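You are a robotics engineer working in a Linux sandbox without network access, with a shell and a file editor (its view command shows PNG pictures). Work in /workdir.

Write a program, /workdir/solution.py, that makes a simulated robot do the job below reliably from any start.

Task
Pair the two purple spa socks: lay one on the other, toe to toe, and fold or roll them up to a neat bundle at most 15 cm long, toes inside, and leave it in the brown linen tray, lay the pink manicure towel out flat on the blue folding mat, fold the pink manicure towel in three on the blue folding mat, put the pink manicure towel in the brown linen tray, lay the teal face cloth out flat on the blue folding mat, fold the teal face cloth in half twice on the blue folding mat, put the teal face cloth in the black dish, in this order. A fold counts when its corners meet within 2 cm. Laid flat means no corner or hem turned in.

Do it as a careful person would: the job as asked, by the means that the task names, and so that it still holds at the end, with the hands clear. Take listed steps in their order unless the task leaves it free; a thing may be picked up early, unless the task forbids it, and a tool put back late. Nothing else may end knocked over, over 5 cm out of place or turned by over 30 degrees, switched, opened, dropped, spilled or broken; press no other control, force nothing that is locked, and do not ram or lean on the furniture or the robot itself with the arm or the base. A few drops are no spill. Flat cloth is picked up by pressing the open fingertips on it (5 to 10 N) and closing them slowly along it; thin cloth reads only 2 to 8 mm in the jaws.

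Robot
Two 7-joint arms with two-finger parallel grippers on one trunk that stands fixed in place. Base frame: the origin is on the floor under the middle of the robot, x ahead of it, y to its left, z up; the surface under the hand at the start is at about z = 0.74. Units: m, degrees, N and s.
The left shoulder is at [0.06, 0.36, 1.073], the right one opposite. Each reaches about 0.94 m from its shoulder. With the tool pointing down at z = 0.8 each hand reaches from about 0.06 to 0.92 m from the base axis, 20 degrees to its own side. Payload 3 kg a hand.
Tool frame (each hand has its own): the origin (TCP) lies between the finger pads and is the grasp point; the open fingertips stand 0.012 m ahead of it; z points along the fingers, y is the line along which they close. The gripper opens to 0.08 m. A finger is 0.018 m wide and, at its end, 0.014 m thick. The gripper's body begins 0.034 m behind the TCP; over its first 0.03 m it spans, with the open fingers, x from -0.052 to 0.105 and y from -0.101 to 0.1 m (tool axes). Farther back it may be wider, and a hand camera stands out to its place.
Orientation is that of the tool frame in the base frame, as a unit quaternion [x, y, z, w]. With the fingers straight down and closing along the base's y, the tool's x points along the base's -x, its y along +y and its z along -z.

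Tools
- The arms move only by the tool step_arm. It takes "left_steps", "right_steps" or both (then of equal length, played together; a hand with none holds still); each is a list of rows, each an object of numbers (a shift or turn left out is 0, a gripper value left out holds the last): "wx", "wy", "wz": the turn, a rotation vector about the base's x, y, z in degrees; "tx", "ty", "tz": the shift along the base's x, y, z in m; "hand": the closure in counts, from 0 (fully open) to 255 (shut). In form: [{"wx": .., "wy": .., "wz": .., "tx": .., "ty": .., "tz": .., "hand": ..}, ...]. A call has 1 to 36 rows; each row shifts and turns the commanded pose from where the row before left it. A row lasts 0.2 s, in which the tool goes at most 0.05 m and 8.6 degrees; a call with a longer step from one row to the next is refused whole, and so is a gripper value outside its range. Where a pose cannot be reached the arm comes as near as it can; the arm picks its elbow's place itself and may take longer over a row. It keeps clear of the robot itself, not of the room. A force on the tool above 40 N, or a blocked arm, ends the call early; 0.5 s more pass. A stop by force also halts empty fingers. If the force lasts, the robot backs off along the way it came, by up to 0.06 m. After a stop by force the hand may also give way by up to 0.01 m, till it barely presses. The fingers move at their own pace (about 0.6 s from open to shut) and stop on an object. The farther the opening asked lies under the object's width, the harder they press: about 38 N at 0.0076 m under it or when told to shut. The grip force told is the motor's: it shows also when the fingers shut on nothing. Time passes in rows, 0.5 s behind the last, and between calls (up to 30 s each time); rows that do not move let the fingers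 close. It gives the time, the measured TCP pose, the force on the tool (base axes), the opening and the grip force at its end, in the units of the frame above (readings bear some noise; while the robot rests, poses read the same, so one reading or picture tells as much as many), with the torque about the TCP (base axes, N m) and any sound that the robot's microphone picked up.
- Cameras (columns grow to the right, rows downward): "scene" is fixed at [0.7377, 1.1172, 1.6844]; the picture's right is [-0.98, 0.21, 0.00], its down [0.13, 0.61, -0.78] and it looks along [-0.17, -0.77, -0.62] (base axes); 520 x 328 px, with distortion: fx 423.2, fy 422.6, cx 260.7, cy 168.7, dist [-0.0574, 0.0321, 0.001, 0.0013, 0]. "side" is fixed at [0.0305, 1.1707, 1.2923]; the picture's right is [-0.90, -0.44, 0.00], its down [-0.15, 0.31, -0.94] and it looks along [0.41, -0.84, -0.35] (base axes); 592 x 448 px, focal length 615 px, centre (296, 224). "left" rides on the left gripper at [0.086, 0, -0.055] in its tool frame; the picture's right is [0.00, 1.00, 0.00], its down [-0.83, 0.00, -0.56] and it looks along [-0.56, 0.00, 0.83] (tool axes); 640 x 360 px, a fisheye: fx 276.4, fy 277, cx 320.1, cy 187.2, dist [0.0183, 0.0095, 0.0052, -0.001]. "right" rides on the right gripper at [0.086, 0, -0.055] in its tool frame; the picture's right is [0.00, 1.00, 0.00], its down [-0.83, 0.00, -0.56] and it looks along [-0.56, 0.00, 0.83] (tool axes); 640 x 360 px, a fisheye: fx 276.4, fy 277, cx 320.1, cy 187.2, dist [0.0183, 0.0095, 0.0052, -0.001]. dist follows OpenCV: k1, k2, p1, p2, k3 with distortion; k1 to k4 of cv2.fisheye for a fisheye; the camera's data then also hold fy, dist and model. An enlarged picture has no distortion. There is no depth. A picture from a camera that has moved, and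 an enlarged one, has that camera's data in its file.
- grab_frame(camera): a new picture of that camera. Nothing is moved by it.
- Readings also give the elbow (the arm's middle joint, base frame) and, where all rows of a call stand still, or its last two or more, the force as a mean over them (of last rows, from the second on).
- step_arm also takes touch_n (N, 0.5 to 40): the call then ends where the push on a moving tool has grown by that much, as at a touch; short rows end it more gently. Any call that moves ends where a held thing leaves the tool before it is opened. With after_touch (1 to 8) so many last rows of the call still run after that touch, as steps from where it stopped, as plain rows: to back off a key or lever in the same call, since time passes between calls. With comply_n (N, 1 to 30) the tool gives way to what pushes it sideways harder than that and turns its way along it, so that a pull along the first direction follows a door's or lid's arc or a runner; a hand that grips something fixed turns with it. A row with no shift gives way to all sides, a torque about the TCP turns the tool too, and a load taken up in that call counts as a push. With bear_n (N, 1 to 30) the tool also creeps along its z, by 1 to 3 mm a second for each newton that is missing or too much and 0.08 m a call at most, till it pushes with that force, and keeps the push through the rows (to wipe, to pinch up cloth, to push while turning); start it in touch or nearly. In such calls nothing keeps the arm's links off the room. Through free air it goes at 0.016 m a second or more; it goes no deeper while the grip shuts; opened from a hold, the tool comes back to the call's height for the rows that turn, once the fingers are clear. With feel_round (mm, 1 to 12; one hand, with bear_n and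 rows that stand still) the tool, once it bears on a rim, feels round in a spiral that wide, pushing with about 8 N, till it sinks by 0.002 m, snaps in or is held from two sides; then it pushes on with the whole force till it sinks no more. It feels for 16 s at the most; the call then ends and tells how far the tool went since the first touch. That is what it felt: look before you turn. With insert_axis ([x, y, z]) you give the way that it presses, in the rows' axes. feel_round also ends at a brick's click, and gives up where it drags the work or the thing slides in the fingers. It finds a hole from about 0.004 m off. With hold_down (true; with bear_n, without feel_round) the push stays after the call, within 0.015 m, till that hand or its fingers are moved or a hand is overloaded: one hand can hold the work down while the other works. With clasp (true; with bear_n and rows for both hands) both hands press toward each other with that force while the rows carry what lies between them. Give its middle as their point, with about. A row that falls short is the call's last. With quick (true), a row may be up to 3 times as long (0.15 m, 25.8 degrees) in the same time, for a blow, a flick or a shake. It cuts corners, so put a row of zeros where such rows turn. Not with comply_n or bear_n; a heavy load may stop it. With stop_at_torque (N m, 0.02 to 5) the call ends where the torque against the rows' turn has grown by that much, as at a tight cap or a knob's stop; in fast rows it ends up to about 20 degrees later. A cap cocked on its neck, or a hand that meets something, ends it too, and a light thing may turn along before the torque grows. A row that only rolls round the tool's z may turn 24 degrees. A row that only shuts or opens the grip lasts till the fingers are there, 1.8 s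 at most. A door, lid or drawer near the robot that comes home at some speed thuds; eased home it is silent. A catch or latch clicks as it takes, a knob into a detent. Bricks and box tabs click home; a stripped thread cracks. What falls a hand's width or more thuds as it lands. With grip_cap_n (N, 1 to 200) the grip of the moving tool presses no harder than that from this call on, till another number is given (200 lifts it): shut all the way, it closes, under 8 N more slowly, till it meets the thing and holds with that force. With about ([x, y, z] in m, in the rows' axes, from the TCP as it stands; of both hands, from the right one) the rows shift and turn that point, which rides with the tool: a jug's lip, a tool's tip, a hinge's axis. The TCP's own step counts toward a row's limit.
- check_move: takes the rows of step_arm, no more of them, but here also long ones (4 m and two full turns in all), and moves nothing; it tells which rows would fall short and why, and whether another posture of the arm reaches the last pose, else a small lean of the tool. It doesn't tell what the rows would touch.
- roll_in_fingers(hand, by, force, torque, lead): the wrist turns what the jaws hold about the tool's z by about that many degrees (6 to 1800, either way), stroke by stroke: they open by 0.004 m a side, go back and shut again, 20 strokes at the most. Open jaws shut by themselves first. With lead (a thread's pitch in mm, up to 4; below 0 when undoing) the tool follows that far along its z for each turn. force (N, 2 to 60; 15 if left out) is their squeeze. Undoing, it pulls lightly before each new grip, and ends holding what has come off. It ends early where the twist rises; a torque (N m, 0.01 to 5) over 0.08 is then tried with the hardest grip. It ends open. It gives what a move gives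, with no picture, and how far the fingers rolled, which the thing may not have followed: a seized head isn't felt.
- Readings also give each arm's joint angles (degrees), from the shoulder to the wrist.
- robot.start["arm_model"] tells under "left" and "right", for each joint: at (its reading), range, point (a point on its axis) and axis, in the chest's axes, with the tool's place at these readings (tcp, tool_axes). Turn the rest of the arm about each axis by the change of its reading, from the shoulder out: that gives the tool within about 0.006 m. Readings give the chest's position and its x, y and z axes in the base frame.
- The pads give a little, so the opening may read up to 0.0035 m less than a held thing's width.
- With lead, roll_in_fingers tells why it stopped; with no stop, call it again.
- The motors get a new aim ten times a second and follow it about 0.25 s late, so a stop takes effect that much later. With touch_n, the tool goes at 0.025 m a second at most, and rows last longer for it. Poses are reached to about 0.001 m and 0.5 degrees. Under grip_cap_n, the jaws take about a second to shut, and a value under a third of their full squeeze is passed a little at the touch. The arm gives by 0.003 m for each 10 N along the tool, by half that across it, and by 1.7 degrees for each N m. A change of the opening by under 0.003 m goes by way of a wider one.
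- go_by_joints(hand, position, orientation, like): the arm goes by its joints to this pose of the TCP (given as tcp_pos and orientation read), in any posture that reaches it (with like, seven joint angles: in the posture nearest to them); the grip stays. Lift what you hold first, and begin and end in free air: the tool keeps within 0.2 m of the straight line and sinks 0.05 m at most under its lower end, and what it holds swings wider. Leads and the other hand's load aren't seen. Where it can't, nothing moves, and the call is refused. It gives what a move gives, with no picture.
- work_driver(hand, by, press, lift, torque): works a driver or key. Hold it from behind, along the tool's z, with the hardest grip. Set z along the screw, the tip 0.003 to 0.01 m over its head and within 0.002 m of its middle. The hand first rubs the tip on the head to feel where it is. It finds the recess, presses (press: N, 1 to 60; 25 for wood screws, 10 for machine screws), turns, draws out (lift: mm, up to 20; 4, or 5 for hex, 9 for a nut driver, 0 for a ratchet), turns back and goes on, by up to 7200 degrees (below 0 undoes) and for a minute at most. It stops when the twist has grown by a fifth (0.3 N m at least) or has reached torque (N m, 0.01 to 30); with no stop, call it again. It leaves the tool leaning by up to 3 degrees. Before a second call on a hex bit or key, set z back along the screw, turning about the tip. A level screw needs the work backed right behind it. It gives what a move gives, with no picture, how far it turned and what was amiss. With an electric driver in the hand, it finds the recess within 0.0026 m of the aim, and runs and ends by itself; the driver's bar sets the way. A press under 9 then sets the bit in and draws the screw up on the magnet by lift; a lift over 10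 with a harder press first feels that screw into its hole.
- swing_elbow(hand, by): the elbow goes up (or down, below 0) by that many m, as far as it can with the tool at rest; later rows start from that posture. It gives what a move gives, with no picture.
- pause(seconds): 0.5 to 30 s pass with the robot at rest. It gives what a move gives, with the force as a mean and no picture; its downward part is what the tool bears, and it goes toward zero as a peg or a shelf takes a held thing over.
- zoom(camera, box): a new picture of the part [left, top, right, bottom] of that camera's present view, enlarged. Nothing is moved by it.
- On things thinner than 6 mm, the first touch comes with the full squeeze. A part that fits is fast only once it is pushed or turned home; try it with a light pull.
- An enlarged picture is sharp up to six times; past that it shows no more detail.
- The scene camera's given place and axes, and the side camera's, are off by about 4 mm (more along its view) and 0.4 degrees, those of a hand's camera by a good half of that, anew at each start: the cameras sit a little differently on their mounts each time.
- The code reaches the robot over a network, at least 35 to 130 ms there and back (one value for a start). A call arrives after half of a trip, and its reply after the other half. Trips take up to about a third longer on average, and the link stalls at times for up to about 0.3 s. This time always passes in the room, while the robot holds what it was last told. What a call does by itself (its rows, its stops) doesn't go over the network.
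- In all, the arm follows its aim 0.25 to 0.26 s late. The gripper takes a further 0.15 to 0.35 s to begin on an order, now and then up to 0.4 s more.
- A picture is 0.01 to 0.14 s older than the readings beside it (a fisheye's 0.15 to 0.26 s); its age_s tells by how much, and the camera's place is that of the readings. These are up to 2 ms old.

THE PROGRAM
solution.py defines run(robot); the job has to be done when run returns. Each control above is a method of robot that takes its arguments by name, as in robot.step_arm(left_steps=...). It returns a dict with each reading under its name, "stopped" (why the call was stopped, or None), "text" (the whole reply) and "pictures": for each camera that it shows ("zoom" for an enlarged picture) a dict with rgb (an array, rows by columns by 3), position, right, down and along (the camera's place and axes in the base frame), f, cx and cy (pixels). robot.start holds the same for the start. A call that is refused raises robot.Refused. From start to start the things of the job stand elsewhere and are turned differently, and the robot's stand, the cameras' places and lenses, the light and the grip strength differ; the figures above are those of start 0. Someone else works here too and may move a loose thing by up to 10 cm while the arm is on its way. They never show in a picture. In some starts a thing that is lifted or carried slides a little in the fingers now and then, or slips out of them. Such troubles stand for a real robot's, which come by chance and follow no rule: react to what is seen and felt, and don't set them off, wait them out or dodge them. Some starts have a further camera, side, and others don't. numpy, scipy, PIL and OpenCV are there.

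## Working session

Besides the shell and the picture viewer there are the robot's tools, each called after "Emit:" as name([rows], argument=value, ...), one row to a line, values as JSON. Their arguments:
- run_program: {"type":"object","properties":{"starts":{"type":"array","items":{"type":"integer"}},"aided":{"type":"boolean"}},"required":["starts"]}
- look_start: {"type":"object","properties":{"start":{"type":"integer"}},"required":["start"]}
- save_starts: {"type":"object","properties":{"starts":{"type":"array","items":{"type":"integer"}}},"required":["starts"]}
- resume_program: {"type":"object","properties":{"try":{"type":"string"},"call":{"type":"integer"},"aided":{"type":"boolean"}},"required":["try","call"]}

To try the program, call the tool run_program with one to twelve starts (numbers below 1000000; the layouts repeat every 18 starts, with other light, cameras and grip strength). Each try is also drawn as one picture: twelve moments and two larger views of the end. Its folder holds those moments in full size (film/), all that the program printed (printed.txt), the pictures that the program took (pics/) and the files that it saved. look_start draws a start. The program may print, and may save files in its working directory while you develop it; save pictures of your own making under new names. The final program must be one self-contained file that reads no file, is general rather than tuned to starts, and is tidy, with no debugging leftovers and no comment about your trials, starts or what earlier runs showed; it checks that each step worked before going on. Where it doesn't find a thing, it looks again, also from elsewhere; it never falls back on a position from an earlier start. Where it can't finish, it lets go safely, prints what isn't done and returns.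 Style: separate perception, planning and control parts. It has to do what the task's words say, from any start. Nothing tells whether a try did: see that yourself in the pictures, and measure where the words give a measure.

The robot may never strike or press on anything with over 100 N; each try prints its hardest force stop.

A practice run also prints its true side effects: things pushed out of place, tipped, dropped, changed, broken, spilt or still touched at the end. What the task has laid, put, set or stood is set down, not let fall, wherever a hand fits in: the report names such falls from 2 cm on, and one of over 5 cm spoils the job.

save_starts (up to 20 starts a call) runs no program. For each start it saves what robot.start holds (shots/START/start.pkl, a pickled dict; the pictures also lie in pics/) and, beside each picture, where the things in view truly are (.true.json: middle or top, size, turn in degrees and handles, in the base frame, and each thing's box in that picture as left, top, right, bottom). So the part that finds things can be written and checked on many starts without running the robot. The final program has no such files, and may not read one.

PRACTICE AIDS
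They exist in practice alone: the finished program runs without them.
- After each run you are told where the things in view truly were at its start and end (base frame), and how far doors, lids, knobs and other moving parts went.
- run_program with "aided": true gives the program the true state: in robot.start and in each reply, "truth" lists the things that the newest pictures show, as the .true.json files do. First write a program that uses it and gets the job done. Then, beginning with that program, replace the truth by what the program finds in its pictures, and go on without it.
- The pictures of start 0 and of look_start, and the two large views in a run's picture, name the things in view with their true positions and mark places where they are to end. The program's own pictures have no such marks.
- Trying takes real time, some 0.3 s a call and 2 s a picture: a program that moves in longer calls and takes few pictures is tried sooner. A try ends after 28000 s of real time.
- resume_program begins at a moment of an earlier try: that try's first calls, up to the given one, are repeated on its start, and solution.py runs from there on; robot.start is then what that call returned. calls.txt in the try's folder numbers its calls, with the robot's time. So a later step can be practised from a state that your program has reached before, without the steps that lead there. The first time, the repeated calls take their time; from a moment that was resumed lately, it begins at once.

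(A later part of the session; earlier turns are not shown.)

```bash
cd /workdir/dev; sed -n 1,330p p1_perception.py
```

```text
# ======================================================================== perception

# Hue range, least saturation and least brightness of each coloured thing.
COLOURS = {
    "purple": (243, 305, 0.18, 0.10),
    "pink": (312, 372, 0.14, 0.20),
    "teal": (155, 196, 0.36, 0.08),
    "blue": (208, 236, 0.27, 0.12),
    "brown": (13, 33, 0.24, 0.12),
}


def project(picture, points):
    """Pixel columns and rows at which a picture shows base-frame points."""
    d = points - picture["position"]
    x, y, z = d @ picture["right"], d @ picture["down"], d @ picture["along"]
    k = picture.get("dist")
    if picture.get("model") == "fisheye":
        r = np.hypot(x, y) + 1e-9
        t = np.arctan2(r, z)
        t2 = t * t
        scale = t * (1 + t2 * (k[0] + t2 * (k[1] + t2 * (k[2] + t2 * k[3])))) / r
        u, v = x * scale, y * scale
    else:
        z = np.maximum(z, 1e-3)
        u, v = x / z, y / z
        if k is not None:
            r2 = u * u + v * v
            scale = 1 + r2 * (k[0] + r2 * (k[1] + r2 * k[4]))
            u, v = (u * scale + 2 * k[2] * u * v + k[3] * (r2 + 2 * u * u),
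                    v * scale + k[2] * (r2 + 2 * v * v) + 2 * k[3] * u * v)
    return u * picture["f"] + picture["cx"], v * picture.get("fy", picture["f"]) + picture["cy"]


def clear_of_fingers(picture, points, wide_open):
    """Which points a hand's round lens shows above the fingers, and between them if they are wide open."""
    d = points - picture["position"]
    x, y, z = d @ picture["right"], d @ picture["down"], d @ picture["along"]
    return (z > 0.52 * np.hypot(x, y)) & ((y < 0.24 * z) | (wide_open & (np.abs(x) < 0.3 * z) & (y < 0.6 * z)))


class Grid:
    """A map of part of the table: rows run along x and columns along y."""

    def __init__(self, middle, half, cell):
        self.cell = cell
        self.origin = np.asarray(middle, float)[:2] - half
        self.shape = tuple(int(n) for n in np.round(2 * np.ones(2) * half / cell))

    def points(self, z):
        rows, cols = np.indices(self.shape, dtype=np.float32)
        return np.dstack([self.origin[0] + rows * self.cell, self.origin[1] + cols * self.cell, z + 0 * rows])

    def to_world(self, col_row):
        return np.asarray(col_row, float)[..., ::-1] * self.cell + self.origin

    def to_cell(self, xy):
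        return ((np.asarray(xy, float) - self.origin) / self.cell)[..., ::-1]

    def sample(self, layer, xy):
        cells = np.round(self.to_cell(xy)).astype(int)
        return layer[np.clip(cells[..., 1], 0, self.shape[0] - 1), np.clip(cells[..., 0], 0, self.shape[1] - 1)]

    def mark(self, xy):
        """A mask of the cells in which these points lie."""
        cols, rows = np.round(self.to_cell(xy)).astype(int).T
        inside = (rows >= 0) & (rows < self.shape[0]) & (cols >= 0) & (cols < self.shape[1])
        mask = np.zeros(self.shape, np.uint8)
        mask[rows[inside], cols[inside]] = 1
        return mask


def rectify(picture, grid, z, wide_open=True):
    """The picture laid onto the grid at height z, and the cells that it shows."""
    points = grid.points(z)
    u, v = project(picture, points)
    rows, cols = picture["rgb"].shape[:2]
    seen = (u >= 0) & (u <= cols - 1) & (v >= 0) & (v <= rows - 1) & clear_of_fingers(picture, points, wide_open)
    rgb = cv2.remap(picture["rgb"], u.astype(np.float32), v.astype(np.float32), cv2.INTER_LINEAR)
    return rgb, seen


def colour_mask(rgb, colour, darkest=0.55):
    hue, sat, val = cv2.split(cv2.cvtColor(cv2.GaussianBlur(rgb, (3, 3), 0).astype(np.float32) / 255,
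                                           cv2.COLOR_RGB2HSV))
    if colour == "black":
        surround = cv2.morphologyEx(cv2.blur(val, (5, 5)), cv2.MORPH_CLOSE, np.ones((91, 91), np.uint8))
        return (val < darkest * surround) & (sat * val < 0.075)
    low, high, least_sat, least_val = COLOURS[colour]
    mask = ((hue - low) % 360 <= high - low) & (sat >= least_sat) & (val >= least_val)
    if colour == "pink":    # in glare it is nearly white
        mask |= ((hue - 285) % 360 <= 77) & (sat >= 0.035) & (val >= 0.8)
    return mask


def disc(radius):
    return cv2.getStructuringElement(cv2.MORPH_ELLIPSE, (2 * radius + 1, 2 * radius + 1))


def blobs(mask, grid, least_area):
    """Filled connected parts of a mask, the largest first."""
    mask = cv2.morphologyEx(mask.astype(np.uint8), cv2.MORPH_OPEN, disc(1))
    mask = cv2.morphologyEx(mask, cv2.MORPH_CLOSE, disc(1))
    contours = cv2.findContours(mask, cv2.RETR_EXTERNAL, cv2.CHAIN_APPROX_NONE)[0]
    shapes = [Shape(grid, c) for c in contours if cv2.contourArea(c) * grid.cell ** 2 >= least_area]
    return sorted(shapes, key=lambda shape: -shape.area)


class Shape:
    """The outline of a thing seen from above, with its tightest rectangle."""

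    def __init__(self, grid, contour):
        self.grid, self.contour = grid, contour
        self.mask = cv2.drawContours(np.zeros(grid.shape, np.uint8), [contour], -1, 1, -1)
        moments = cv2.moments(contour)
        self.area = moments["m00"] * grid.cell ** 2
        self.middle = grid.to_world([moments["m10"] / moments["m00"], moments["m01"] / moments["m00"]])
        outline = grid.to_world(contour[:, 0])
        if cross(outline, np.roll(outline, -1, 0)).sum() < 0:
            outline = outline[::-1]
        self.outline = resample(outline, 0.001)
        self.box = grid.to_world(cv2.boxPoints(cv2.minAreaRect(contour)))
        a, b = self.box[1] - self.box[0], self.box[2] - self.box[1]
        a, b = sorted((a, b), key=lambda side: -np.linalg.norm(side))
        self.length, self.width, self.axis = np.linalg.norm(a) + grid.cell, np.linalg.norm(b) + grid.cell, unit(a)
        self.centre = self.box.mean(0)

    @property
    def points(self):
        return self.grid.to_world(np.argwhere(self.mask)[:, ::-1])

    @property
    def hull(self):
        return Shape(self.grid, cv2.convexHull(self.contour))

    @property
    def diameter(self):
        return scatter(self.outline[::3])

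    def side_towards(self, way):
        """The outward direction of the rectangle's side that faces that way, and its distance from the centre."""
        sides = [(sign * axis, size / 2) for axis, size in ((self.axis, self.length), (perp(self.axis), self.width))
                 for sign in (1, -1)]
        return max(sides, key=lambda side: side[0] @ way)

    def clearance(self, points):
        """How far inside the rectangle each of these points lies; below 0 it is outside."""
        offsets = np.abs((points - self.centre) @ np.c_[self.axis, perp(self.axis)])
        return (np.array([self.length, self.width]) / 2 - offsets).min(-1)

    def contains(self, cloth):
        """Whether a cloth lies inside the rectangle, but for a tip at most."""
        return np.mean(self.clearance(cloth.surface[:, :2]) > 0) > 0.98


def resample(loop, step):
    """A closed line smoothed a little and cut into equal steps."""
    loop = sum(np.roll(loop, k, 0) for k in (-1, 0, 1)) / 3
    loop = np.vstack([loop, loop[:1]])
    run = np.r_[0, np.cumsum(np.linalg.norm(np.diff(loop, axis=0), axis=1))]
    s = np.arange(0, run[-1], step)
    return np.c_[np.interp(s, run, loop[:, 0]), np.interp(s, run, loop[:, 1])]


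@dataclass(frozen=True)
class Thing:
    """A thing of the job. One that keeps its form has its outline at z; sizes are as it lies flat."""
    name: str
    colour: str
    length: float
    width: float
    z: float = MAT_Z + 0.004
    rigid: bool = False

    @property
    def area(self):
        return self.length * self.width

    @property
    def diagonal(self):
        return float(np.hypot(self.length, self.width))


MAT = Thing("blue folding mat", "blue", 0.48, 0.34, MAT_Z, True)
TRAY = Thing("brown linen tray", "brown", 0.32, 0.29, TABLE_Z + 0.03, True)
DISH = Thing("black dish", "black", 0.20, 0.20, TABLE_Z + 0.025, True)
SOCKS = Thing("purple spa socks", "purple", 0.38, 0.08, TABLE_Z + 0.003)
TOWEL = Thing("pink manicure towel", "pink", 0.38, 0.26)
FACE_CLOTH = Thing("teal face cloth", "teal", 0.26, 0.26)
THINGS = (MAT, TRAY, DISH, SOCKS, TOWEL, FACE_CLOTH)
TABLE_MAP = Grid((0.63, 0.0), np.array([0.45, 0.81]), 0.003)
TABLE_HALF_WIDTH = 0.66
WALL_BEHIND_MAT = 0.52      # from the middle of the mat


def is_whole(shape, seen):
    """Whether a shape keeps off the edge of what the picture shows."""
    return not (shape.mask > cv2.erode(seen.astype(np.uint8), disc(2), borderValue=0)).any()


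def on_table(grid, mat):
    """The cells of a grid that lie on the table with the mat."""
    if mat is None:
        return np.ones(grid.shape, bool)
    offsets = grid.points(0)[..., :2] - mat.centre
    return (offsets[..., 0] > -mat.width / 2 - 0.022) & (np.abs(offsets[..., 1]) < TABLE_HALF_WIDTH)


def find_thing(picture, thing, mat):
    """The shapes of a thing in a wide picture, the likeliest first."""
    rgb, seen = rectify(picture, TABLE_MAP, thing.z)
    allowed = seen & on_table(TABLE_MAP, None if thing is MAT else mat)
    if not thing.rigid:
        return blobs(colour_mask(rgb, thing.colour) & allowed, TABLE_MAP, 0.003)
    found = []
    for darkest in (0.45, 0.55, 0.66) if thing.colour == "black" else (None,):
        for rough in blobs(colour_mask(rgb, thing.colour, darkest) & allowed, TABLE_MAP, 0.012):
            solid = blobs(cv2.morphologyEx(rough.mask, cv2.MORPH_OPEN, disc(6)), TABLE_MAP, 0.02)
            for shape, penalty in [(shape, 0.0) for shape in solid] + [(rough.hull, 0.02)]:
                misfit = max(abs(shape.length / thing.length - 1), abs(shape.width / thing.width - 1)) + penalty
                if misfit < 0.2 and shape.area > 0.6 * shape.length * shape.width and is_whole(shape, seen):
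                    found.append((misfit, shape))
    return [shape for _, shape in sorted(found, key=lambda pair: pair[0])]


def displacement(picture, thing, points, mat):
    """How far a thing has moved from the points that it took up, by a picture that shows part of it."""
    grid, most = Grid(points.mean(0), 0.36, 0.003), 37
    rgb, seen = rectify(picture, grid, thing.z, wide_open=False)
    seen &= on_table(grid, mat)
    for other in THINGS:
        if other is not thing and not other.rigid:
            seen &= ~colour_mask(rgb, other.colour)
    if not seen.any():
        return np.zeros(2)
    rgb[~seen] = np.percentile(rgb[seen], 90)
    found = colour_mask(rgb, thing.colour) & seen
    eye = picture["position"]
    shown = eye[:2] + (points[:, :2] - eye[:2]) * (eye[2] - thing.z) / np.maximum(eye[2] - points[:, 2:], 0.02)
    expected = cv2.morphologyEx(grid.mark(shown), cv2.MORPH_CLOSE, disc(3))
    evidence = np.pad(np.where(found, 1, -1) * seen, most).astype(np.float32)
    misfits = (found.sum() - cv2.matchTemplate(evidence, expected.astype(np.float32), cv2.TM_CCORR)) * grid.cell ** 2
    shifts = (np.moveaxis(np.indices(misfits.shape), 0, -1) - most) * grid.cell
    best = np.unravel_index((misfits + 0.02 * np.linalg.norm(shifts, axis=2)).argmin(), misfits.shape)
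    if thing.rigid or np.linalg.norm(shifts[best]) > 0.015: note("displacement", thing.colour, shifts[best], "misfit %.1f of %.1f, found %.1f" % (misfits[best] * 1e4, misfits[most, most] * 1e4, found.sum() * 0.09))  # DEV
    is_sure = np.linalg.norm(shifts[best]) > 0.027 and misfits[most, most] > 2 * misfits[best] + 0.002
    return shifts[best] if is_sure else np.zeros(2)


def camera_offset(pictures, grid):
    """By how much a hand's camera stands lower than it is said to, told by the ends of the mat
    as seen from two places."""
    middles = []
    for picture in pictures:
        rgb = rectify(picture, grid, MAT_Z)[0].astype(float)
        third = len(rgb) // 3
        slope = np.diff((rgb[third:-third, :, 2] - rgb[third:-third, :, 0]).mean(0))
        across = (np.arange(len(slope)) - len(slope) / 2) * grid.cell
        ends = [np.where(np.abs(across + sign * MAT.length / 2) < 0.02, sign * slope, 0) for sign in (1, -1)]
        if min(end.max() for end in ends) < 3:
            return 0.0
        middles.append(np.mean([np.average(across, weights=np.maximum(end - 0.3 * end.max(), 0)) for end in ends]))
    first, second = (picture["position"] for picture in pictures)
    if abs(first[1] - second[1]) < 0.05:
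        return 0.0
    parallax = (middles[1] - middles[0]) / (first[1] - second[1])
    return float(np.clip(parallax * (first[2] - MAT_Z), -0.015, 0.015))


def is_washed_out(picture, mat):
    """Whether a picture is so bright that the cloth on the mat shows as plain white."""
    grid = Grid(mat.centre, np.array([MAT.width, MAT.length]) / 2 - 0.01, 0.003)
    rgb, seen = rectify(picture, grid, MAT_Z)
    return np.count_nonzero(seen & (rgb.min(2) > 245)) * grid.cell ** 2 > 0.01


def grain(rgb, mask):
    """The fine pattern of the cloth inside the mask, free of its outline and of the lighting."""
    weight = cv2.erode(mask.astype(np.uint8), disc(1)).astype(np.float32)
    light = np.log(rgb.astype(np.float32).sum(2) + 30)
    fine, coarse = (cv2.GaussianBlur(light * weight, (0, 0), s) / (cv2.GaussianBlur(weight, (0, 0), s) + 1e-4)
                    for s in (0.7, 3.0))
    return np.tanh((fine - coarse) / 0.04) * weight


class Cloth:
    """A cloth seen from two places: its outline, and how high its top lies at each point."""

    def __init__(self, shape, rgb, eye, z, heights, whole):
        self.shape, self.rgb, self.eye, self.z, self.heights, self.whole = shape, rgb, eye, z, heights, whole

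    def height_near(self, xy, radius=0.008):
        col, row = np.round(self.shape.grid.to_cell(xy)).astype(int)
        n = int(radius / self.shape.grid.cell)
        patch = self.heights[max(row - n, 0):row + n + 1, max(col - n, 0):col + n + 1]
        return float(np.nanmedian(patch)) if np.isfinite(patch).any() else self.z

    def true_place(self, xy, z):
        """Where a point of the map really is if it lies at height z."""
        return self.eye[:2] + (xy - self.eye[:2]) * (self.eye[2] - z) / (self.eye[2] - self.z)

    def level(self, percent):
        """The height under which that share of the cloth's top lies."""
        known = self.heights[np.isfinite(self.heights)]
        return float(np.percentile(known, percent)) if known.size else self.z

    @property
    def ridge(self):
        return self.level(97) - self.level(25)

    @property
    def is_measured(self):
        """Whether the two views agreed on most of the cloth."""
        return np.isfinite(self.heights).sum() > 0.5 * self.shape.mask.sum()

    @cached_property
    def outline(self):
        """The four sides that follow the cloth best. A side that faces the camera shows its lowest layer,
        any other its highest."""
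        outline = fit_outline(self.shape)
        sharp = [corner.on_map for corner in find_corners(self) if corner.likeness > 0.4]
        corners = np.array([next((point for point in sharp if dist(point, corner) < 0.012), corner) for corner in outline.corners])
        top = self.true_place(corners, max(self.level(30) - 0.003, self.z))
        inward = np.array([perp(unit(side)) for side in np.roll(corners, -1, 0) - corners])
        for normals in (inward, np.roll(inward, 1, 0)):
            top += normals * np.maximum(((corners - top) * normals).sum(1, keepdims=True), 0)
        return Outline(top, outline.stray)

    def tips_at(self, corner, outward):
        """The points at which the layers jut out furthest around a corner that faces outward."""
```

```bash
cd /workdir/dev; sed -n 330,620p p1_perception.py
```

```text
        """The points at which the layers jut out furthest around a corner that faces outward."""
        near = self.shape.outline[np.argsort(np.linalg.norm(self.shape.outline - corner, axis=1))[:90]]
        tips = []
        for way in (turned(outward, angle) for angle in (-25, 0, 25)):
            tip = near[np.argmax(near @ way)]
            tips.append(self.true_place(tip, np.clip(self.height_near(tip - way * 0.007, 0.004), self.z, self.level(80))))
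        return tips

    @property
    def surface(self):
        """The points of the cloth's top, in space."""
        heights = np.nan_to_num(self.heights, nan=self.level(50)).astype(np.float32)
        heights = cv2.medianBlur(heights, 5)[self.shape.mask > 0][:, None]
        return np.c_[self.true_place(self.shape.points, heights), heights]


def stereo_heights(grid, z, eyes, patterns, levels):
    """For each cell of the first view, the level at which the second view agrees with it best."""
    def blur(a):
        return cv2.GaussianBlur(a, (0, 0), 3.0)

    costs = []
    for level in levels:
        first, second = ((eye[2] - level) / (eye[2] - z) for eye in eyes)
        a, b = (grid.to_cell(eye[:2]) for eye in eyes)
        shift = b + (a * (1 - first) - b) / second
        warp = np.float32([[first / second, 0, shift[0]], [0, first / second, shift[1]]])
        moved = cv2.warpAffine(patterns[1], warp, grid.shape[::-1], flags=cv2.INTER_LINEAR | cv2.WARP_INVERSE_MAP)
        costs.append(blur((patterns[0] - moved) ** 2) / (blur(patterns[0] ** 2 + moved ** 2) + 1e-4))
    costs = np.array(costs)
    best = np.clip(costs.argmin(0), 1, len(levels) - 2)
    below, here, above = (np.take_along_axis(costs, (best + k)[None], 0)[0] for k in (-1, 0, 1))
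    between = np.clip(0.5 * (below - above) / (below + above - 2 * here + 1e-6), -1, 1)
    return np.where(here < 0.45, levels[best] + between * (levels[1] - levels[0]), np.nan)


def see_cloths(pictures, grid, z, colour):
    """The cloths of that colour in two pictures, the largest first."""
    views = [rectify(picture, grid, z) for picture in pictures]
    masks = [colour_mask(rgb, colour) & seen for rgb, seen in views]
    eyes = [picture["position"] for picture in pictures]
    patterns = [grain(rgb, mask) for (rgb, _), mask in zip(views, masks)]
    heights = stereo_heights(grid, z, eyes, patterns, np.arange(TABLE_Z - 0.008, TABLE_Z + 0.08, 0.002))
    return [Cloth(shape, views[0][0], eyes[0], z, np.where(shape.mask, heights, np.nan), is_whole(shape, views[0][1]))
            for shape in blobs(masks[0], grid, 0.002)]


@dataclass
class Corner:
    """A point of the outline that may be a corner of the cloth."""
    point: np.ndarray
    on_map: np.ndarray
    edges: tuple        # unit vectors along the outline, ahead and behind
    angle: float
    height: float
    likeness: float     # 0 to 1: square, sharp, straight-edged and lying low

    @property
    def inward(self):
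        return unit(self.edges[0] + self.edges[1])


def fit_line(points):
    middle = points.mean(0)
    _, spread, axes = np.linalg.svd(points - middle, full_matrices=False)
    along = axes[0] * np.sign(axes[0] @ (points[-1] - points[0]))
    return middle, along, spread[1] / np.sqrt(len(points))


def meet(p, u, q, v):
    return p + u * cross(q - p, v) / cross(u, v)


def turn_between(a, b):
    return np.degrees(np.arctan2(cross(a, b), (a * b).sum(-1)))


def find_corners(cloth):
    """The jutting points of a cloth's outline, rated by how much they look like its corners."""
    outline = cloth.shape.outline
    count = len(outline)
    angles = turn_between(np.roll(outline, -14, 0) - outline, np.roll(outline, 14, 0) - outline) % 360
    corners, taken = [], []
    for i in np.argsort(angles):
        if angles[i] > 140:
            break
        if any(min(abs(i - j), count - abs(i - j)) < 18 for j in taken):
            continue
        taken.append(i)
        (p, u, bend_u), (q, v, bend_v) = (fit_line(outline[(i + sign * np.arange(4, 24)) % count]) for sign in (1, -1))
        angle = turn_between(u, v) % 360
        if not 5 < angle < 160:
            continue
        tip = meet(p, u, q, v)
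        blunt = np.linalg.norm(outline - tip, axis=1).min()
        point = tip if blunt < 0.004 else outline[i]
        height = cloth.height_near(point + 0.014 * unit(u + v))
        doubt = (((angle - 93) / 14) ** 2 + (max(0, blunt - 0.0012) / 0.0015) ** 2
                 + ((bend_u + bend_v) / 0.0012) ** 2 + min(2.0, (max(0, height - MAT_Z - 0.009) / 0.010) ** 2))
        corners.append(Corner(cloth.true_place(point, height), point, (u, v), angle, height, float(np.exp(-doubt / 2))))
    return corners


@dataclass
class Outline:
    """A four-sided cloth: its corners in turn, and how far the outline strays from them."""
    corners: np.ndarray
    stray: float

    @property
    def sides(self):
        return np.linalg.norm(np.roll(self.corners, -1, 0) - self.corners, axis=1)

    @property
    def middle(self):
        return self.corners.mean(0)

    def outward_at(self, k):
        """The way that a corner points."""
        return unit(sum(unit(self.corners[k] - self.corners[(k + step) % 4]) for step in (-1, 1)))

    def facing(self, way):
        """The corners, beginning with the two that end the side which faces that way."""
        outward = (self.corners + np.roll(self.corners, -1, 0)) / 2 - self.middle
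        return np.roll(self.corners, -int(np.argmax([unit(o) @ way for o in outward])), 0)


def gap_to_side(points, a, b):
    share = np.clip((points - a) @ (b - a) / ((b - a) @ (b - a)), 0, 1)
    return np.linalg.norm(points - a - share[:, None] * (b - a), axis=1), share


def fit_outline(shape):
    """The four straight sides that follow a shape's outline best."""
    points = shape.outline
    corners = shape.box if cross(shape.box[1] - shape.box[0], shape.box[2] - shape.box[1]) > 0 else shape.box[::-1]
    for _ in range(3):
        gaps, shares = map(np.array, zip(*(gap_to_side(points, corners[i], corners[(i + 1) % 4]) for i in range(4))))
        lines = []
        for i in range(4):
            own = points[(gaps.argmin(0) == i) & (np.abs(shares[i] - 0.5) < 0.44)]
            if len(own) < 20:
                return Outline(corners, 1.0)
            lines.append(fit_line(own)[:2])
        if any(abs(cross(lines[i - 1][1], lines[i][1])) < 0.5 for i in range(4)):
            return Outline(corners, 1.0)
        corners = np.array([meet(*lines[i - 1], *lines[i]) for i in range(4)])
    missing = max(np.linalg.norm(points - corner, axis=1).min() for corner in corners)
    return Outline(corners, float(max(gaps.min(0).max(), 0.7 * missing)))


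def is_flat(cloth, linen):
    """Whether a cloth lies spread to its full size, with no ridge and no corner or hem turned in."""
    outline = cloth.outline
    sharp = [corner.on_map for corner in find_corners(cloth) if corner.likeness > 0.15]
    note("flat?", "%.3f" % (cloth.shape.area / linen.length / linen.width), outline.sides.round(3), "stray %.4f ridge %.4f" % (outline.stray, cloth.level(97) - cloth.level(25)), "base %.4f" % cloth.level(25), [int(100 * c.likeness) for c in find_corners(cloth)])  # DEV
    return (cloth.shape.area > 0.96 * linen.area and outline.stray < 0.0105 and cloth.ridge < 0.008
            and all(any(dist(corner, point) < 0.015 for point in sharp) for corner in outline.corners))


def lies_square(shape, linen, mat):
    """Whether a cloth's sides, and its length if it has one, run like those of the mat."""
    return (shape.side_towards(mat.axis)[0] @ mat.axis > 0.95
            and (linen.length == linen.width or abs(shape.axis @ mat.axis) > 0.9))


class Weave:
    """The pattern of a cloth as it lay flat. It shows mirrored on a flap that is turned over,
    which tells where the flap's corners lie even if no edge shows."""

    PATCH = 21      # half the side of the patch that is looked for, in cells
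    INSETS = ((0.027, 0.027), (0.03, 0.048), (0.05, 0.03))

    def __init__(self, cloth):
        self.grid, self.outline, self.pattern = cloth.shape.grid, cloth.outline, grain(cloth.rgb, cloth.shape.mask)

    def flap_ends(self, cloth, way, share, guesses):
        """Where the ends of that share of the hem which faced that way lie now, or None if they don't show.
        At a corner only the nearest patch counts, so that one which is turned in is not taken for lying flat."""
        a, b = self.outline.facing(way)[:2]
        along, now_along = unit(b - a), unit(guesses[1] - guesses[0])
        mirror = np.c_[now_along, -perp(now_along)] @ np.array([along, perp(along)])
        ends = []
        for end, sign, guess in zip((a, a + (b - a) * share), (1, -1), guesses):
            insets = self.INSETS if sign < 0 and share < 1 else self.INSETS[:1]
            found = (self._find(cloth, end, sign * along * aside + perp(along) * deep, mirror, guess) for aside, deep in insets)
            ends.append(next((place for place in found if place is not None), None))
        return None if any(end is None for end in ends) else np.array(ends)

    def _find(self, cloth, point, inset, mirror, guess):
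        """Where a point of the flat cloth lies now, told by the patch that far inside it."""
        grid, n = cloth.shape.grid, self.PATCH
        pattern, expected = grain(cloth.rgb, cloth.shape.mask), guess + mirror @ inset
        scale = (cloth.eye[2] - cloth.z) / (cloth.eye[2] - cloth.height_near(expected, 0.02))
        offsets = (np.moveaxis(np.indices((2 * n + 1, 2 * n + 1)), 0, -1) - n) * grid.cell
        possible = ((np.linalg.norm(grid.points(0)[..., :2] - expected, axis=2) < 0.06)
                    & (cv2.blur(cloth.shape.mask.astype(np.float32), (2 * n, 2 * n)) > 0.8))[n:-n, n:-n]
        matches = []
        for angle in range(-15, 16, 3):
            warp = scale * np.c_[turned(mirror[:, 0], angle), turned(mirror[:, 1], angle)]
            cells = self.grid.to_cell(point + inset + offsets @ np.linalg.inv(warp).T).astype(np.float32)
            patch = cv2.remap(self.pattern, cells[..., 0], cells[..., 1], cv2.INTER_LINEAR)
            _, score, _, cell = cv2.minMaxLoc(cv2.matchTemplate(pattern, patch, cv2.TM_CCOEFF_NORMED) * possible)
            matches.append((score, grid.to_world(np.add(cell, n)), warp))
        score, place, warp = max(matches, key=lambda match: match[0])
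        note("  weave %.2f" % score)  # DEV
        return cloth.true_place(place - warp @ inset, cloth.height_near(place, 0.015)) if score > 0.43 else None


@dataclass
class Sock:
    """A sock lying stretched out: three points of its middle line."""
    toe: np.ndarray
    heel: np.ndarray
    cuff: np.ndarray
    shape: Shape

    @property
    def foot(self):
        return unit(self.toe - self.heel)

    @property
    def leg(self):
        return unit(self.cuff - self.heel)

    @property
    def bend(self):
        """Which way the sock bends, +1 or -1; it changes when the sock is turned over."""
        return np.sign(cross(self.foot, self.leg))

    @property
    def heel_side(self):
        return -unit(self.foot + self.leg)

    def lies_like(self, other):
        return self.bend == other.bend and self.foot @ other.foot > 0.85 and dist(self.heel, other.heel) < 0.25


def fit_sock(shape):
    """The sock that a shape shows, or None if it is not one straight foot and one straight leg."""
    if not 0.30 < shape.length < 0.42:
        return None
    points = shape.points
    tips = shape.outline[::4]
    spans = np.linalg.norm(tips[:, None] - tips[None], axis=2)
    a, b = tips[list(np.unravel_index(spans.argmax(), spans.shape))]
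    share = (points - a) @ (b - a) / spans.max() ** 2
    limbs = []
    for shares in (np.arange(0.40, 0.17, -0.02), np.arange(0.60, 0.83, 0.02)):
        middles = np.array([points[np.abs(share - s) < 0.01].mean(0) for s in shares])
        limbs.append(fit_line(middles))
    if max(limb[2] for limb in limbs) > 0.004 or not 20 < abs(turn_between(limbs[0][1], -limbs[1][1])) < 80:
        return None
    heel = meet(*limbs[0][:2], *limbs[1][:2])
    ends, taper = [], []
    for _, along, _ in limbs:
        run = (points - heel) @ along
        ends.append(heel + along * np.percentile(run, 99.8))
        last, before = (np.count_nonzero(np.abs(run - run.max() + d) < 0.008) for d in (0.012, 0.06))
        taper.append(last / max(before, 1))
    toe = int(np.argmin(taper))
    return Sock(ends[toe], heel, ends[1 - toe], shape)


def part_beside(shapes, base):
    """The largest part of these shapes that lies beside the sock base, or None."""
    grid = shapes[0].grid
    covered = cv2.dilate(grid.mark(base.shape.points), disc(5))
    parts = blobs(sum(shape.mask for shape in shapes) > covered, grid, 0.0004)
    return parts[0] if parts else None


def covers(shapes, base):
    """Whether the shapes still take up the place of the sock base."""
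    return shapes[0].grid.sample(sum(shape.mask for shape in shapes), base.shape.points).mean() > 0.9


def ends_along(cloth, way):
    """The two ends of a cloth, on the line that runs that way through its middle."""
    middle = cloth.shape.middle
    return [middle + way * run for run in np.percentile((cloth.surface[:, :2] - middle) @ way, [0.1, 99.9])]


def loose_end(shape, away_from):
    """The tip of a shape that lies farthest from a point, and the way it points."""
    points = shape.points
    gaps = np.linalg.norm(points - points[np.argmax(np.linalg.norm(points - away_from, axis=1))], axis=1)
    near, far = (points[np.abs(gaps - min(gap, share * gaps.max())) < 0.01].mean(0) for gap, share in ((0.05, 0.4), (0.09, 0.9)))
    outward = unit(near - far)
    return near + outward * ((points[gaps < 0.07] - near) @ outward).max(), outward
```

```bash
cd /workdir; ls runs | sed 's/_start.*//' | sort | uniq -c; for d in runs/019_start* runs/020_start*; do echo "== $d"; grep -E "bundle|SOCKS|clearance|down|lag|stopped" $d/log.txt | awk -F'[[|]' '$2<420' | cut -c1-150 | head -24; done
```

```text
      1 002
      4 003
     12 004
     12 005
      1 006
      1 007
      6 008
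     12 009
     12 010
     12 011
     12 013
     12 014
     12 015
     12 016
     12 017
     12 018
     12 019
     12 020
== runs/019_start72
[102|610s] pic 5 purple_bundle
[102|610s] bundle 1 0.12581239307441866 0.11063697392095691 0.14197949883209102 0.788809297323227 0.7975121823698282
[105|621s] clearance -0.7184249557596621
[123|1145s] down 2.2 [0.5115 0.    ]
[131|1214s] bundle 1 0.11576884618841504 0.10131894473201229 0.12717215381938596 0.7983483952581882 0.8041213929247112
[135|1224s] clearance -0.38394782504533603
[153|1615s] down 3.3 [ 0.3939 -0.4405]
[161|1665s] bundle 1 0.11699999999999999 0.09200000000000003 0.12328688176268716 0.802083924677223 0.8147285114079714
[164|1671s] clearance 0.04170626726884413
[383|2389s] lag {'left': array([ 0.001,  0.039, -0.   ]), 'right': array([-0.   , -0.001,  0.   ])} {'left': (array([  0.55,  -0.07,   1.04,   0.  , -
== runs/019_start73
[97|584s] pic 5 purple_bundle
[97|584s] bundle 1 0.11753021124524977 0.09959500056304366 0.129351428369798 0.780644748210907 0.7953700833976269
[100|596s] clearance -0.7047708246900755
[114|1095s] down 5.3 [0.4575 0.    ]
[127|1208s] bundle 1 0.11220755285586957 0.10786792028175216 0.12965945330202244 0.7946332018375397 0.800094343419373
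[130|1218s] clearance -0.35346962510203833
[147|1684s] down 5.4 [ 0.3472 -0.384 ]
[155|1738s] bundle 1 0.11499999999999999 0.10699999999999998 0.13007951132800674 0.788341621875763 0.8045200601339341
[157|1744s] clearance 0.028629749580316874
== runs/019_start75
[103|602s] pic 5 purple_bundle
[103|602s] bundle 1 0.11817762694896353 0.10736659299819251 0.136758068881544 0.777796711191535 0.7872408888757229
[106|611s] clearance -0.7147264310958004
[124|1096s] down 3.6 [ 0.459  -0.0305]
[132|1174s] bundle 1 0.11818204658732208 0.10594700044533442 0.13380393820527675 0.7895874502062797 0.7941405068546534
[136|1184s] clearance -0.4214259147676168
[154|1587s] down 0.2 [ 0.348  -0.4845]
[166|1649s] bundle 1 0.12824482119140562 0.09569380665376793 0.1277465717194992 0.791923607878387 0.7974484293222427
[168|1654s] clearance 0.029268157873691816
[412|2491s] lag {'left': array([-0.001,  0.033, -0.016]), 'right': array([ 0.003,  0.002, -0.01 ])} {'left': (array([   0.55,   -0.34,    1.12, -180. 
[415|2506s] lag {'left': array([ 0.   , -0.   ,  0.163]), 'right': array([0.002, 0.001, 0.174])} {'left': (array([   0.55,   -0.3 ,    0.83, -172.36, 
[418|2520s] lag {'left': array([-0.001,  0.   ,  0.19 ]), 'right': array([0.001, 0.001, 0.225])} {'left': (array([   0.55,   -0.3 ,    0.78, -172.38, 
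== runs/019_start77
[106|637s] pic 5 purple_bundle
[106|637s] bundle 1 0.11784617556501563 0.11103334230001924 0.1343301888413047 0.7784446675032377 0.7917551777176559
[109|643s] clearance -0.7171340744331758
[124|1106s] down 2.2 [0.4605 0.    ]
[132|1196s] bundle 1 0.11982526958544723 0.10456899533835468 0.13500686350902188 0.792390718266368 0.7966265579104425
[136|1207s] clearance -0.3567489421512614
[152|1597s] down 2.9 [ 0.3487 -0.387 ]
[162|1667s] bundle 1 0.11588454840923194 0.11277954622003922 0.13013692219887957 0.7956669004857541 0.8018809226084501
[164|1672s] clearance 0.026754039128351545
[318|2257s] stopped: stopped in row 6 (left hand): the force on the tool passed its limit at 40 N (the readings are from after the stop); the commande
== runs/019_start78
[100|627s] pic 5 purple_bundle
[100|627s] bundle 1 0.11792552421197221 0.11619008468704276 0.13433313011294187 0.7787087226510048 0.7842085358254611
[103|636s] clearance -0.7071372360974999
[119|1101s] down 4.4 [0.4605 0.    ]
[132|1186s] bundle 1 0.13516898690750415 0.08943236282103631 0.1391733305465536 0.7913126396536827 0.7959015881761909
[135|1195s] clearance -0.362936480846083
[148|1434s] stopped: stopped in row 4 (right hand): the force on the tool passed its limit at 46 N (the readings are from after the stop); the command
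[160|1606s] bundle 1 0.11668343983482096 0.11643101007725402 0.13392402193006292 0.7839247393570841 0.7939292724691331
[165|1615s] clearance -0.3657259682641606
[178|1776s] stopped: stopped in row 3 (right hand): the force on the tool passed its limit at 51 N (the readings are from after the stop); the command
[190|1878s] bundle 1 0.11503439952220772 0.09815019535706845 0.11735559906380837 0.7847229576706887 0.8063722759246826
[195|1886s] clearance -0.37659035495638393
[208|2008s] stopped: stopped in row 10 (right hand): the force on the tool passed its limit at 41 N (the readings are from after the stop); the comman
[210|2066s] stopped: stopped in row 4 (right hand): the force on the tool passed its limit at 54 N (the readings are from after the stop); the command
[222|2163s] bundle 1 0.11325061929443062 0.0967037230848788 0.12091264805015081 0.7939218578897418 0.813394366529584
[228|2173s] clearance -0.3762284253105946
[242|2379s] stopped: stopped in row 3 (right hand): the force on the tool passed its limit at 48 N (the readings are from after the stop); the command
[253|2489s] bundle 1 0.1149237810890797 0.10271766244447848 0.1253810901458728 0.7838942088037729 0.8099731752565131
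[259|2498s] clearance -0.3897590214152177
[270|2637s] stopped: stopped in row 10 (right hand): the force on the tool passed its limit at 40 N (the readings are from after the stop); the comman
[273|2697s] stopped: stopped in row 4 (right hand): the force on the tool passed its limit at 45 N (the readings are from after the stop); the command
[285|2783s] bundle 1 0.129461492685172 0.12138464120718154 0.1383870055012203 0.7806335826814175 0.8027026711374522
[310|2945s] stopped: stopped in row 7 (left hand): the held thing left the tool; the commanded pose is now the measured one
[403|3341s] stopped: stopped in row 5 (left hand): the force on the tool passed its limit at 42 N (the readings are from after the stop); the commande
== runs/019_start80
[104|592s] pic 5 purple_bundle
[104|592s] bundle 1 0.12422339917205895 0.10205229285131424 0.1359968175433093 0.779484586596489 0.7877561981983484
[106|598s] clearance -0.7101120329953106
[122|1012s] down 3.5 [0.4605 0.    ]
[130|1112s] bundle 1 0.111 0.09800000000000009 0.11942434202207745 0.7947103530466557 0.8001743771232666
[133|1121s] clearance -0.30021137724337454
[150|1518s] down 3.1 [ 0.3532 -0.3345]
[157|1608s] bundle 1 0.10807940230421166 0.10121533607813 0.12348332075972213 0.7903734496831895 0.7994511003613473
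[160|1613s] clearance 0.03100255948220043
== runs/019_start81
[100|661s] pic 5 purple_bundle
[100|661s] bundle 1 0.11877296679428005 0.10724535134640446 0.13758053740885345 0.7817844993025065 0.7958271708190442
[103|671s] clearance -0.7175505531855879
[120|1156s] down 4.3 [0.459 0.   ]
[133|1236s] bundle 1 0.1129452033877061 0.1035566661121066 0.12632305495197182 0.7939968442363898 0.7995986444443465
[137|1247s] clearance -0.3533669759077692
[154|1625s] down 2.3 [ 0.3473 -0.384 ]
[162|1677s] bundle 1 0.122 0.09800000000000003 0.12778408488091073 0.8017251262962819 0.8061793258056045
[165|1684s] clearance 0.028768287090037162
== runs/019_start83
[101|644s] pic 5 purple_bundle
[101|644s] bundle 1 0.12230990707208671 0.1017494722986062 0.1344573419614388 0.7766663052737713 0.7884318365186453
[104|654s] clearance -0.7137346488102606
[119|1208s] down 5.0 [0.456 0.   ]
[127|1289s] bundle 1 0.11003900107495682 0.10955737728355801 0.12929818000593665 0.7903879556357861 0.7943273363128305
[130|1300s] clearance -0.3555408747847009
[148|1722s] down 10.7 [ 0.345  -0.3855]
[162|1795s] bundle 1 0.15199755072026155 0.10708766010795744 0.1689168048056611 0.7691521023511887 0.7917584428280592
== runs/019_start85
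[106|615s] pic 5 purple_bundle
[106|615s] bundle 1 0.11837972567696683 0.1063589103967956 0.13674972672307015 0.7774976807534695 0.7904707944244147
[109|622s] clearance -0.777106383368986
[125|1062s] down 2.9 [0.5115 0.    ]
[134|1152s] bundle 1 0.11271392454004728 0.11231311269575311 0.1292086786920075 0.7864360355436802 0.791872208352387
[137|1162s] clearance -0.4603111310202246
[156|1611s] down 1.3 [ 0.4065 -0.49  ]
[164|1676s] bundle 1 0.11146177173636637 0.10341191336949122 0.13031336643650684 0.788284210935235 0.7929489322304726
[167|1683s] clearance 0.020895595810344503
== runs/019_start86
[100|611s] pic 5 purple_bundle
[100|611s] bundle 1 0.11975569839621356 0.09949279690071185 0.13409113680536822 0.7763539004027844 0.7902571229375899
[103|617s] clearance -0.7248289877044022
[118|1095s] down 3.9 [0.4605 0.    ]
[130|1176s] bundle 1 0.11169352456732087 0.10803190824858991 0.12592160107285313 0.7861881552040577 0.7960055959055201
[134|1186s] clearance -0.34967948669715715
[150|1590s] down 6.7 [ 0.3687 -0.3924]
[158|1647s] bundle 1 0.123419118382764 0.09259630245877697 0.12309893662385818 0.7948755449652671 0.8053811623752118
[160|1654s] clearance 0.052259246050149866
== runs/019_start87
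[102|555s] pic 5 purple_bundle
[102|555s] bundle 1 0.12345893346252501 0.10698165319170157 0.13489668257383072 0.7731262497603894 0.7791942819297314
[104|563s] clearance -0.7163632084060202
[120|985s] down 4.2 [0.51 0.  ]
[128|1062s] bundle 1 0.11582292792254252 0.10173355478809626 0.12831236597599754 0.7840106348565314 0.7938075663648546
[132|1074s] clearance -0.4090794760684747
[150|1461s] down 1.4 [ 0.4005 -0.438 ]
[160|1545s] bundle 1 0.11654125991443448 0.09575230328420091 0.12573567506253738 0.7833231579065323 0.7926064707428218
[162|1556s] clearance 0.025934392602987688
== runs/019_start89
[155|989s] pic 7 purple_bundle
[155|989s] bundle 1 0.1231121520938588 0.10594767518738142 0.13016018662163614 0.781101951867342 0.788086784671247
[158|999s] clearance -0.714450046077324
[175|1567s] down 3.4 [0.4605 0.    ]
[183|1659s] bundle 1 0.11933341924396497 0.10598604442323369 0.1329023935100683 0.7910700560808183 0.7976248012006284
[187|1666s] clearance -0.403170557487595
[204|1913s] down 1.4 [ 0.3502 -0.435 ]
[213|1969s] bundle 1 0.11893931125411611 0.10195405822240661 0.13121288700628903 0.7888057255446911 0.793541631422937
[216|1975s] clearance 0.022354917914139835
== runs/020_start68
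[113|610s] pic 5 purple_bundle
[113|610s] bundle 1 0.12667020160859555 0.1054520561156419 0.13801321453503376 0.7753305826485157 0.7771167376637459
[116|617s] clearance -0.7197923467620887
[133|1005s] down 2.3 [0.3455 0.2805]
[144|1068s] bundle 1 0.11299999999999999 0.11199999999999999 0.1280961545287706 0.7806686818003655 0.8011901475429535
[147|1075s] clearance -0.6443885400288544
[169|1593s] down 3.2 [ 0.3708 -0.4036]
[175|1659s] bundle 1 0.12180983148988911 0.09352990443307037 0.1282613607882751 0.787813028678298 0.7951842668056489
[178|1664s] clearance 0.01687295045841322
[178|1664s] SOCKS done
== runs/020_start72
[106|590s] pic 5 purple_bundle
[106|590s] bundle 1 0.11883299028926966 0.10258442870236327 0.13720996196355512 0.7788562992215157 0.7852402605295181
[110|597s] clearance -0.7176070026957715
[128|969s] down 0.7 [0.3965 0.2865]
[138|1025s] bundle 1 0.11254001840239543 0.10584039391723647 0.1275926195428442 0.7790053026676178 0.7886904738545418
[140|1032s] clearance -0.7078253797554955
[155|1284s] lag {'right': array([ 0.   ,  0.748, -0.02 ])} {'right': (array([ 0.39, -0.4 ,  0.86,  5.79, -2.93,  0.65]), 0.258)}
[164|1459s] lag {'left': array([-0.031,  0.415, -0.059]), 'right': array([-0.026,  0.808, -0.238])} {'left': (array([  0.45,   0.06,   1.14,   0.  , -
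[185|1501s] bundle 1 0.11599999999999999 0.11000000000000004 0.12424323805251736 0.7779285145178437 0.7887579885810614
[187|1507s] clearance -0.7488449391830188
[202|1716s] down 0.1 [0.3965 0.2865]
[208|1761s] bundle 1 0.11199999999999999 0.10899999999999999 0.12195116486663952 0.7783358155488969 0.7943755861818791
[211|1767s] clearance -0.7105512876770673
[226|1939s] lag {'right': array([-0.003,  0.752, -0.026])} {'right': (array([ 0.39, -0.4 ,  0.86,  5.73, -2.93,  0.66]), 0.26)}
[234|2074s] lag {'left': array([-0.032,  0.41 , -0.061]), 'right': array([-0.027,  0.812, -0.245])} {'left': (array([  0.45,   0.06,   1.14,   0.  , -
[254|2198s] bundle 1 0.15644277866478004 0.11198910341173482 0.15835163505295796 0.7816352274119854 0.7926049290895463
== runs/020_start73
[108|591s] pic 5 purple_bundle
[108|591s] bundle 1 0.11685855782250873 0.1070519707483289 0.13520994925169189 0.7765837431550027 0.7845111271619797
[111|598s] clearance -0.7099059125502368
[127|933s] down 1.4 [0.3425 0.2805]
[138|993s] bundle 1 0.1269383881676087 0.0966358290515537 0.13011656177259848 0.7872573404312134 0.791982215533033
[140|999s] clearance -0.6633041267071651
[161|1504s] down 5.6 [ 0.3472 -0.399 ]
[167|1576s] bundle 1 0.17741885638124857 0.10884524658430318 0.18422127905734126 0.7679037199914456 0.7791058601379395
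== runs/020_start75
[80|241s] stopped: stopped in row 13 (left hand): the held thing left the tool; the commanded pose is now the measured one
[267|747s] clearance -0.3556513390236763
[298|883s] clearance 0.0021189751872216223
== runs/020_start77
[114|655s] pic 5 purple_bundle
[114|655s] bundle 1 0.1233294731452727 0.11060155108391488 0.14121396703485187 0.773156875371933 0.7875523769557476
[117|662s] clearance -0.712820643112686
[135|1031s] down -0.5 [0.3455 0.2775]
[146|1094s] bundle 1 0.12534898215433007 0.10393979190987727 0.13348888984666835 0.7814347984790803 0.7853275082230569
[149|1102s] clearance -0.639604574414415
[170|1608s] down 0.7 [ 0.3487 -0.402 ]
[176|1670s] bundle 1 0.13107795225173216 0.08704967165114771 0.13269135337675217 0.7974924796819687 0.8024318567946553
[178|1677s] clearance 0.028391072494538955
[178|1677s] SOCKS done
== runs/020_start78
[109|607s] pic 5 purple_bundle
[109|607s] bundle 1 0.12085400883322858 0.1059082982290553 0.130331142253838 0.7767103492021561 0.7834430471301079
[112|614s] clearance -0.7149369397899226
[127|937s] down 1.6 [0.3455 0.2805]
[134|994s] bundle 1 0.11036323597228355 0.10958716254732606 0.1282224448256545 0.7732225304245949 0.8046434980064631
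[137|1002s] clearance -0.6592251441240079
[158|1408s] down 0.8 [ 0.3473 -0.4005]
[166|1469s] bundle 1 0.12225716005558797 0.07562569575544145 0.12830003626950218 0.7952793412804604 0.8018019001372159
[168|1478s] clearance 0.023872911862413276
[168|1478s] SOCKS done
== runs/020_start80
[114|608s] pic 5 purple_bundle
[114|608s] bundle 1 0.12157858970461662 0.10207584498611552 0.13561674819557498 0.7783756949007511 0.7865046492993831
[117|615s] clearance -0.7210239161267864
[132|941s] down 4.2 [0.344  0.3345]
[138|995s] bundle 1 0.11710076172741302 0.10023476961678869 0.13026118189678693 0.7873718291521072 0.7938463429689409
[140|1001s] clearance -0.6664316660418548
[153|1224s] down 1.7 [0.344  0.3345]
[159|1291s] bundle 1 0.12076228767086354 0.10989604228710047 0.1390991883223364 0.7809418613314629 0.7893715638637543
[162|1299s] clearance -0.6787627734700339
[176|1542s] down -0.3 [0.344  0.3345]
[182|1590s] bundle 1 0.12166887298757391 0.1095033272316093 0.14064167779220965 0.7820767873264849 0.7880350608248264
[184|1597s] clearance -0.6689921593328345
[200|1803s] down -0.1 [0.344  0.3345]
[206|1847s] bundle 1 0.12261156835240486 0.10795172591224256 0.1411219124573067 0.7835054121613503 0.7888469086945057
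[209|1855s] clearance -0.6739051076704066
[224|2089s] down -0.5 [0.344  0.3345]
[230|2125s] bundle 1 0.122901701904403 0.10691861112356305 0.1416829802292629 0.7837776120603084 0.7885584246098996
[233|2130s] clearance -0.6733094423287247
[246|2270s] down 0.0 [0.344  0.3345]
[253|2308s] bundle 1 0.12383459007954432 0.10495191146332224 0.14164307994854802 0.7860873266980053 0.7907834915518761
[401|3074s] pic 23 purple_bundle
[401|3074s] bundle 1 0.12403657992645926 0.11767261889578035 0.1426085979349244 0.784754502415657 0.7961466578304768
[403|3079s] clearance -0.5779236381592308
    note('RECOVERY'); socks.lay_out(socks.cloths[0].shape,None); eyes.locate(SOCKS); socks.perform(); note('SOCKS done again')
== runs/020_start81
[108|625s] pic 5 purple_bundle
[108|625s] bundle 1 0.11815452431447745 0.10971600152425504 0.1328515437983937 0.7770195456147194 0.783605050867796
[111|632s] clearance -0.7181927015643692
[128|998s] down 2.7 [0.344  0.2805]
[136|1056s] bundle 1 0.11625840533340727 0.11130865786510138 0.12891564597410193 0.7819232908636332 0.7867117939084769
[139|1063s] clearance -0.657289851989915
[160|1598s] down 13.0 [ 0.348  -0.4005]
[168|1676s] bundle 1 0.12687865591285677 0.09647738174391154 0.13196665011018402 0.7882918147742749 0.795288811442256
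[171|1682s] clearance 0.005225711916938269
[171|1682s] SOCKS done
[265|1988s] lag {'left': array([-0.038, -0.003, -0.05 ]), 'right': array([-0.025, -0.002, -0.031])} {'left': (array([  0.43,   0.08,   0.94, -90.  ,  
[274|2029s] lag {'left': array([-0.089,  0.073, -0.198]), 'right': array([ 0.006,  0.272, -0.182])} {'left': (array([  0.49,   0.07,   1.08,   0.  , -
== runs/020_start83
[107|590s] pic 5 purple_bundle
[107|590s] bundle 1 0.12285258708750202 0.10558033233379788 0.13971004243532603 0.7811865875124931 0.791716941177845
[110|597s] clearance -0.7193372711171725
[125|915s] down 1.6 [0.341  0.2775]
[136|978s] bundle 1 0.11896116166586507 0.1026206908906686 0.12790980222813075 0.785607094526291 0.7934154704749584
[139|987s] clearance -0.6459531332005424
[158|1348s] down 3.0 [ 0.345 -0.402]
[164|1416s] bundle 1 0.13089510461453077 0.08630252263160922 0.12989042937444895 0.8035164200663567 0.8085713609635831
[167|1423s] clearance 0.020351670156168955
[167|1423s] SOCKS done
== runs/020_start85
[112|676s] pic 5 purple_bundle
[112|676s] bundle 1 0.11831909996568957 0.10694772266692562 0.1373313763162183 0.7822891886681318 0.7951012344658375
[116|684s] clearance -0.7770399417962217
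[132|1048s] down 1.1 [0.3965 0.2265]
[138|1107s] bundle 1 0.11509290722403578 0.10884573818084409 0.1255554966883995 0.7885913224220277 0.793998145919363
[141|1115s] clearance -0.7026492884115279
[163|1631s] down 4.4 [ 0.404  -0.5051]
[169|1694s] bundle 1 0.21692584557020944 0.10788531215126311 0.21768227590025915 0.7695285901129246 0.7809438375115395
[249|2264s] stopped: stopped in row 2 (left hand): the force on the tool passed its limit at 48 N (the readings are from after the stop); the commande
== runs/020_start86
[104|601s] pic 5 purple_bundle
[104|601s] bundle 1 0.12340827245684322 0.10378695413992423 0.13812619315592367 0.783583831652999 0.7880827505942435
[107|608s] clearance -0.711069373693711
[122|974s] down 1.2 [0.3455 0.2745]
[128|1027s] bundle 1 0.11299999999999999 0.09699999999999998 0.12092464339110422 0.7870954445302487 0.7939062373589725
[130|1034s] clearance -0.6355888808198467
[151|1423s] down 6.1 [ 0.3675 -0.4072]
[158|1488s] bundle 1 0.1275273724011091 0.08452957279364481 0.12952536710721052 0.7999068763703108 0.8025401554673911
[161|1494s] clearance 0.022221589154887478
[161|1494s] SOCKS done
== runs/020_start87
[111|649s] pic 5 purple_bundle
[111|649s] bundle 1 0.12345575176509031 0.10364990981874778 0.13860732293586955 0.7774560433328153 0.7804034491285682
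[114|657s] clearance -0.7122930429221191
[131|999s] down 0.3 [0.395  0.2265]
[138|1045s] bundle 1 0.11499999999999999 0.11199999999999999 0.12755745212475572 0.7791675436496734 0.7852003089785576
[141|1052s] clearance -0.6660031187987505
[161|1496s] down 5.9 [ 0.3982 -0.4545]
[171|1550s] bundle 1 0.12687360984159302 0.09908360712542665 0.1278747393610558 0.7998528189659119 0.8096889939069748
[173|1556s] clearance 0.026024232153785534
[173|1556s] SOCKS done
[191|1601s] stopped: stopped in row 4 (right hand): the held thing left the tool; the commanded pose is now the measured one
[393|2110s] stopped: stopped in row 6 (left hand): the force on the tool passed its limit at 40 N (the readings are from after the stop); the commande
```

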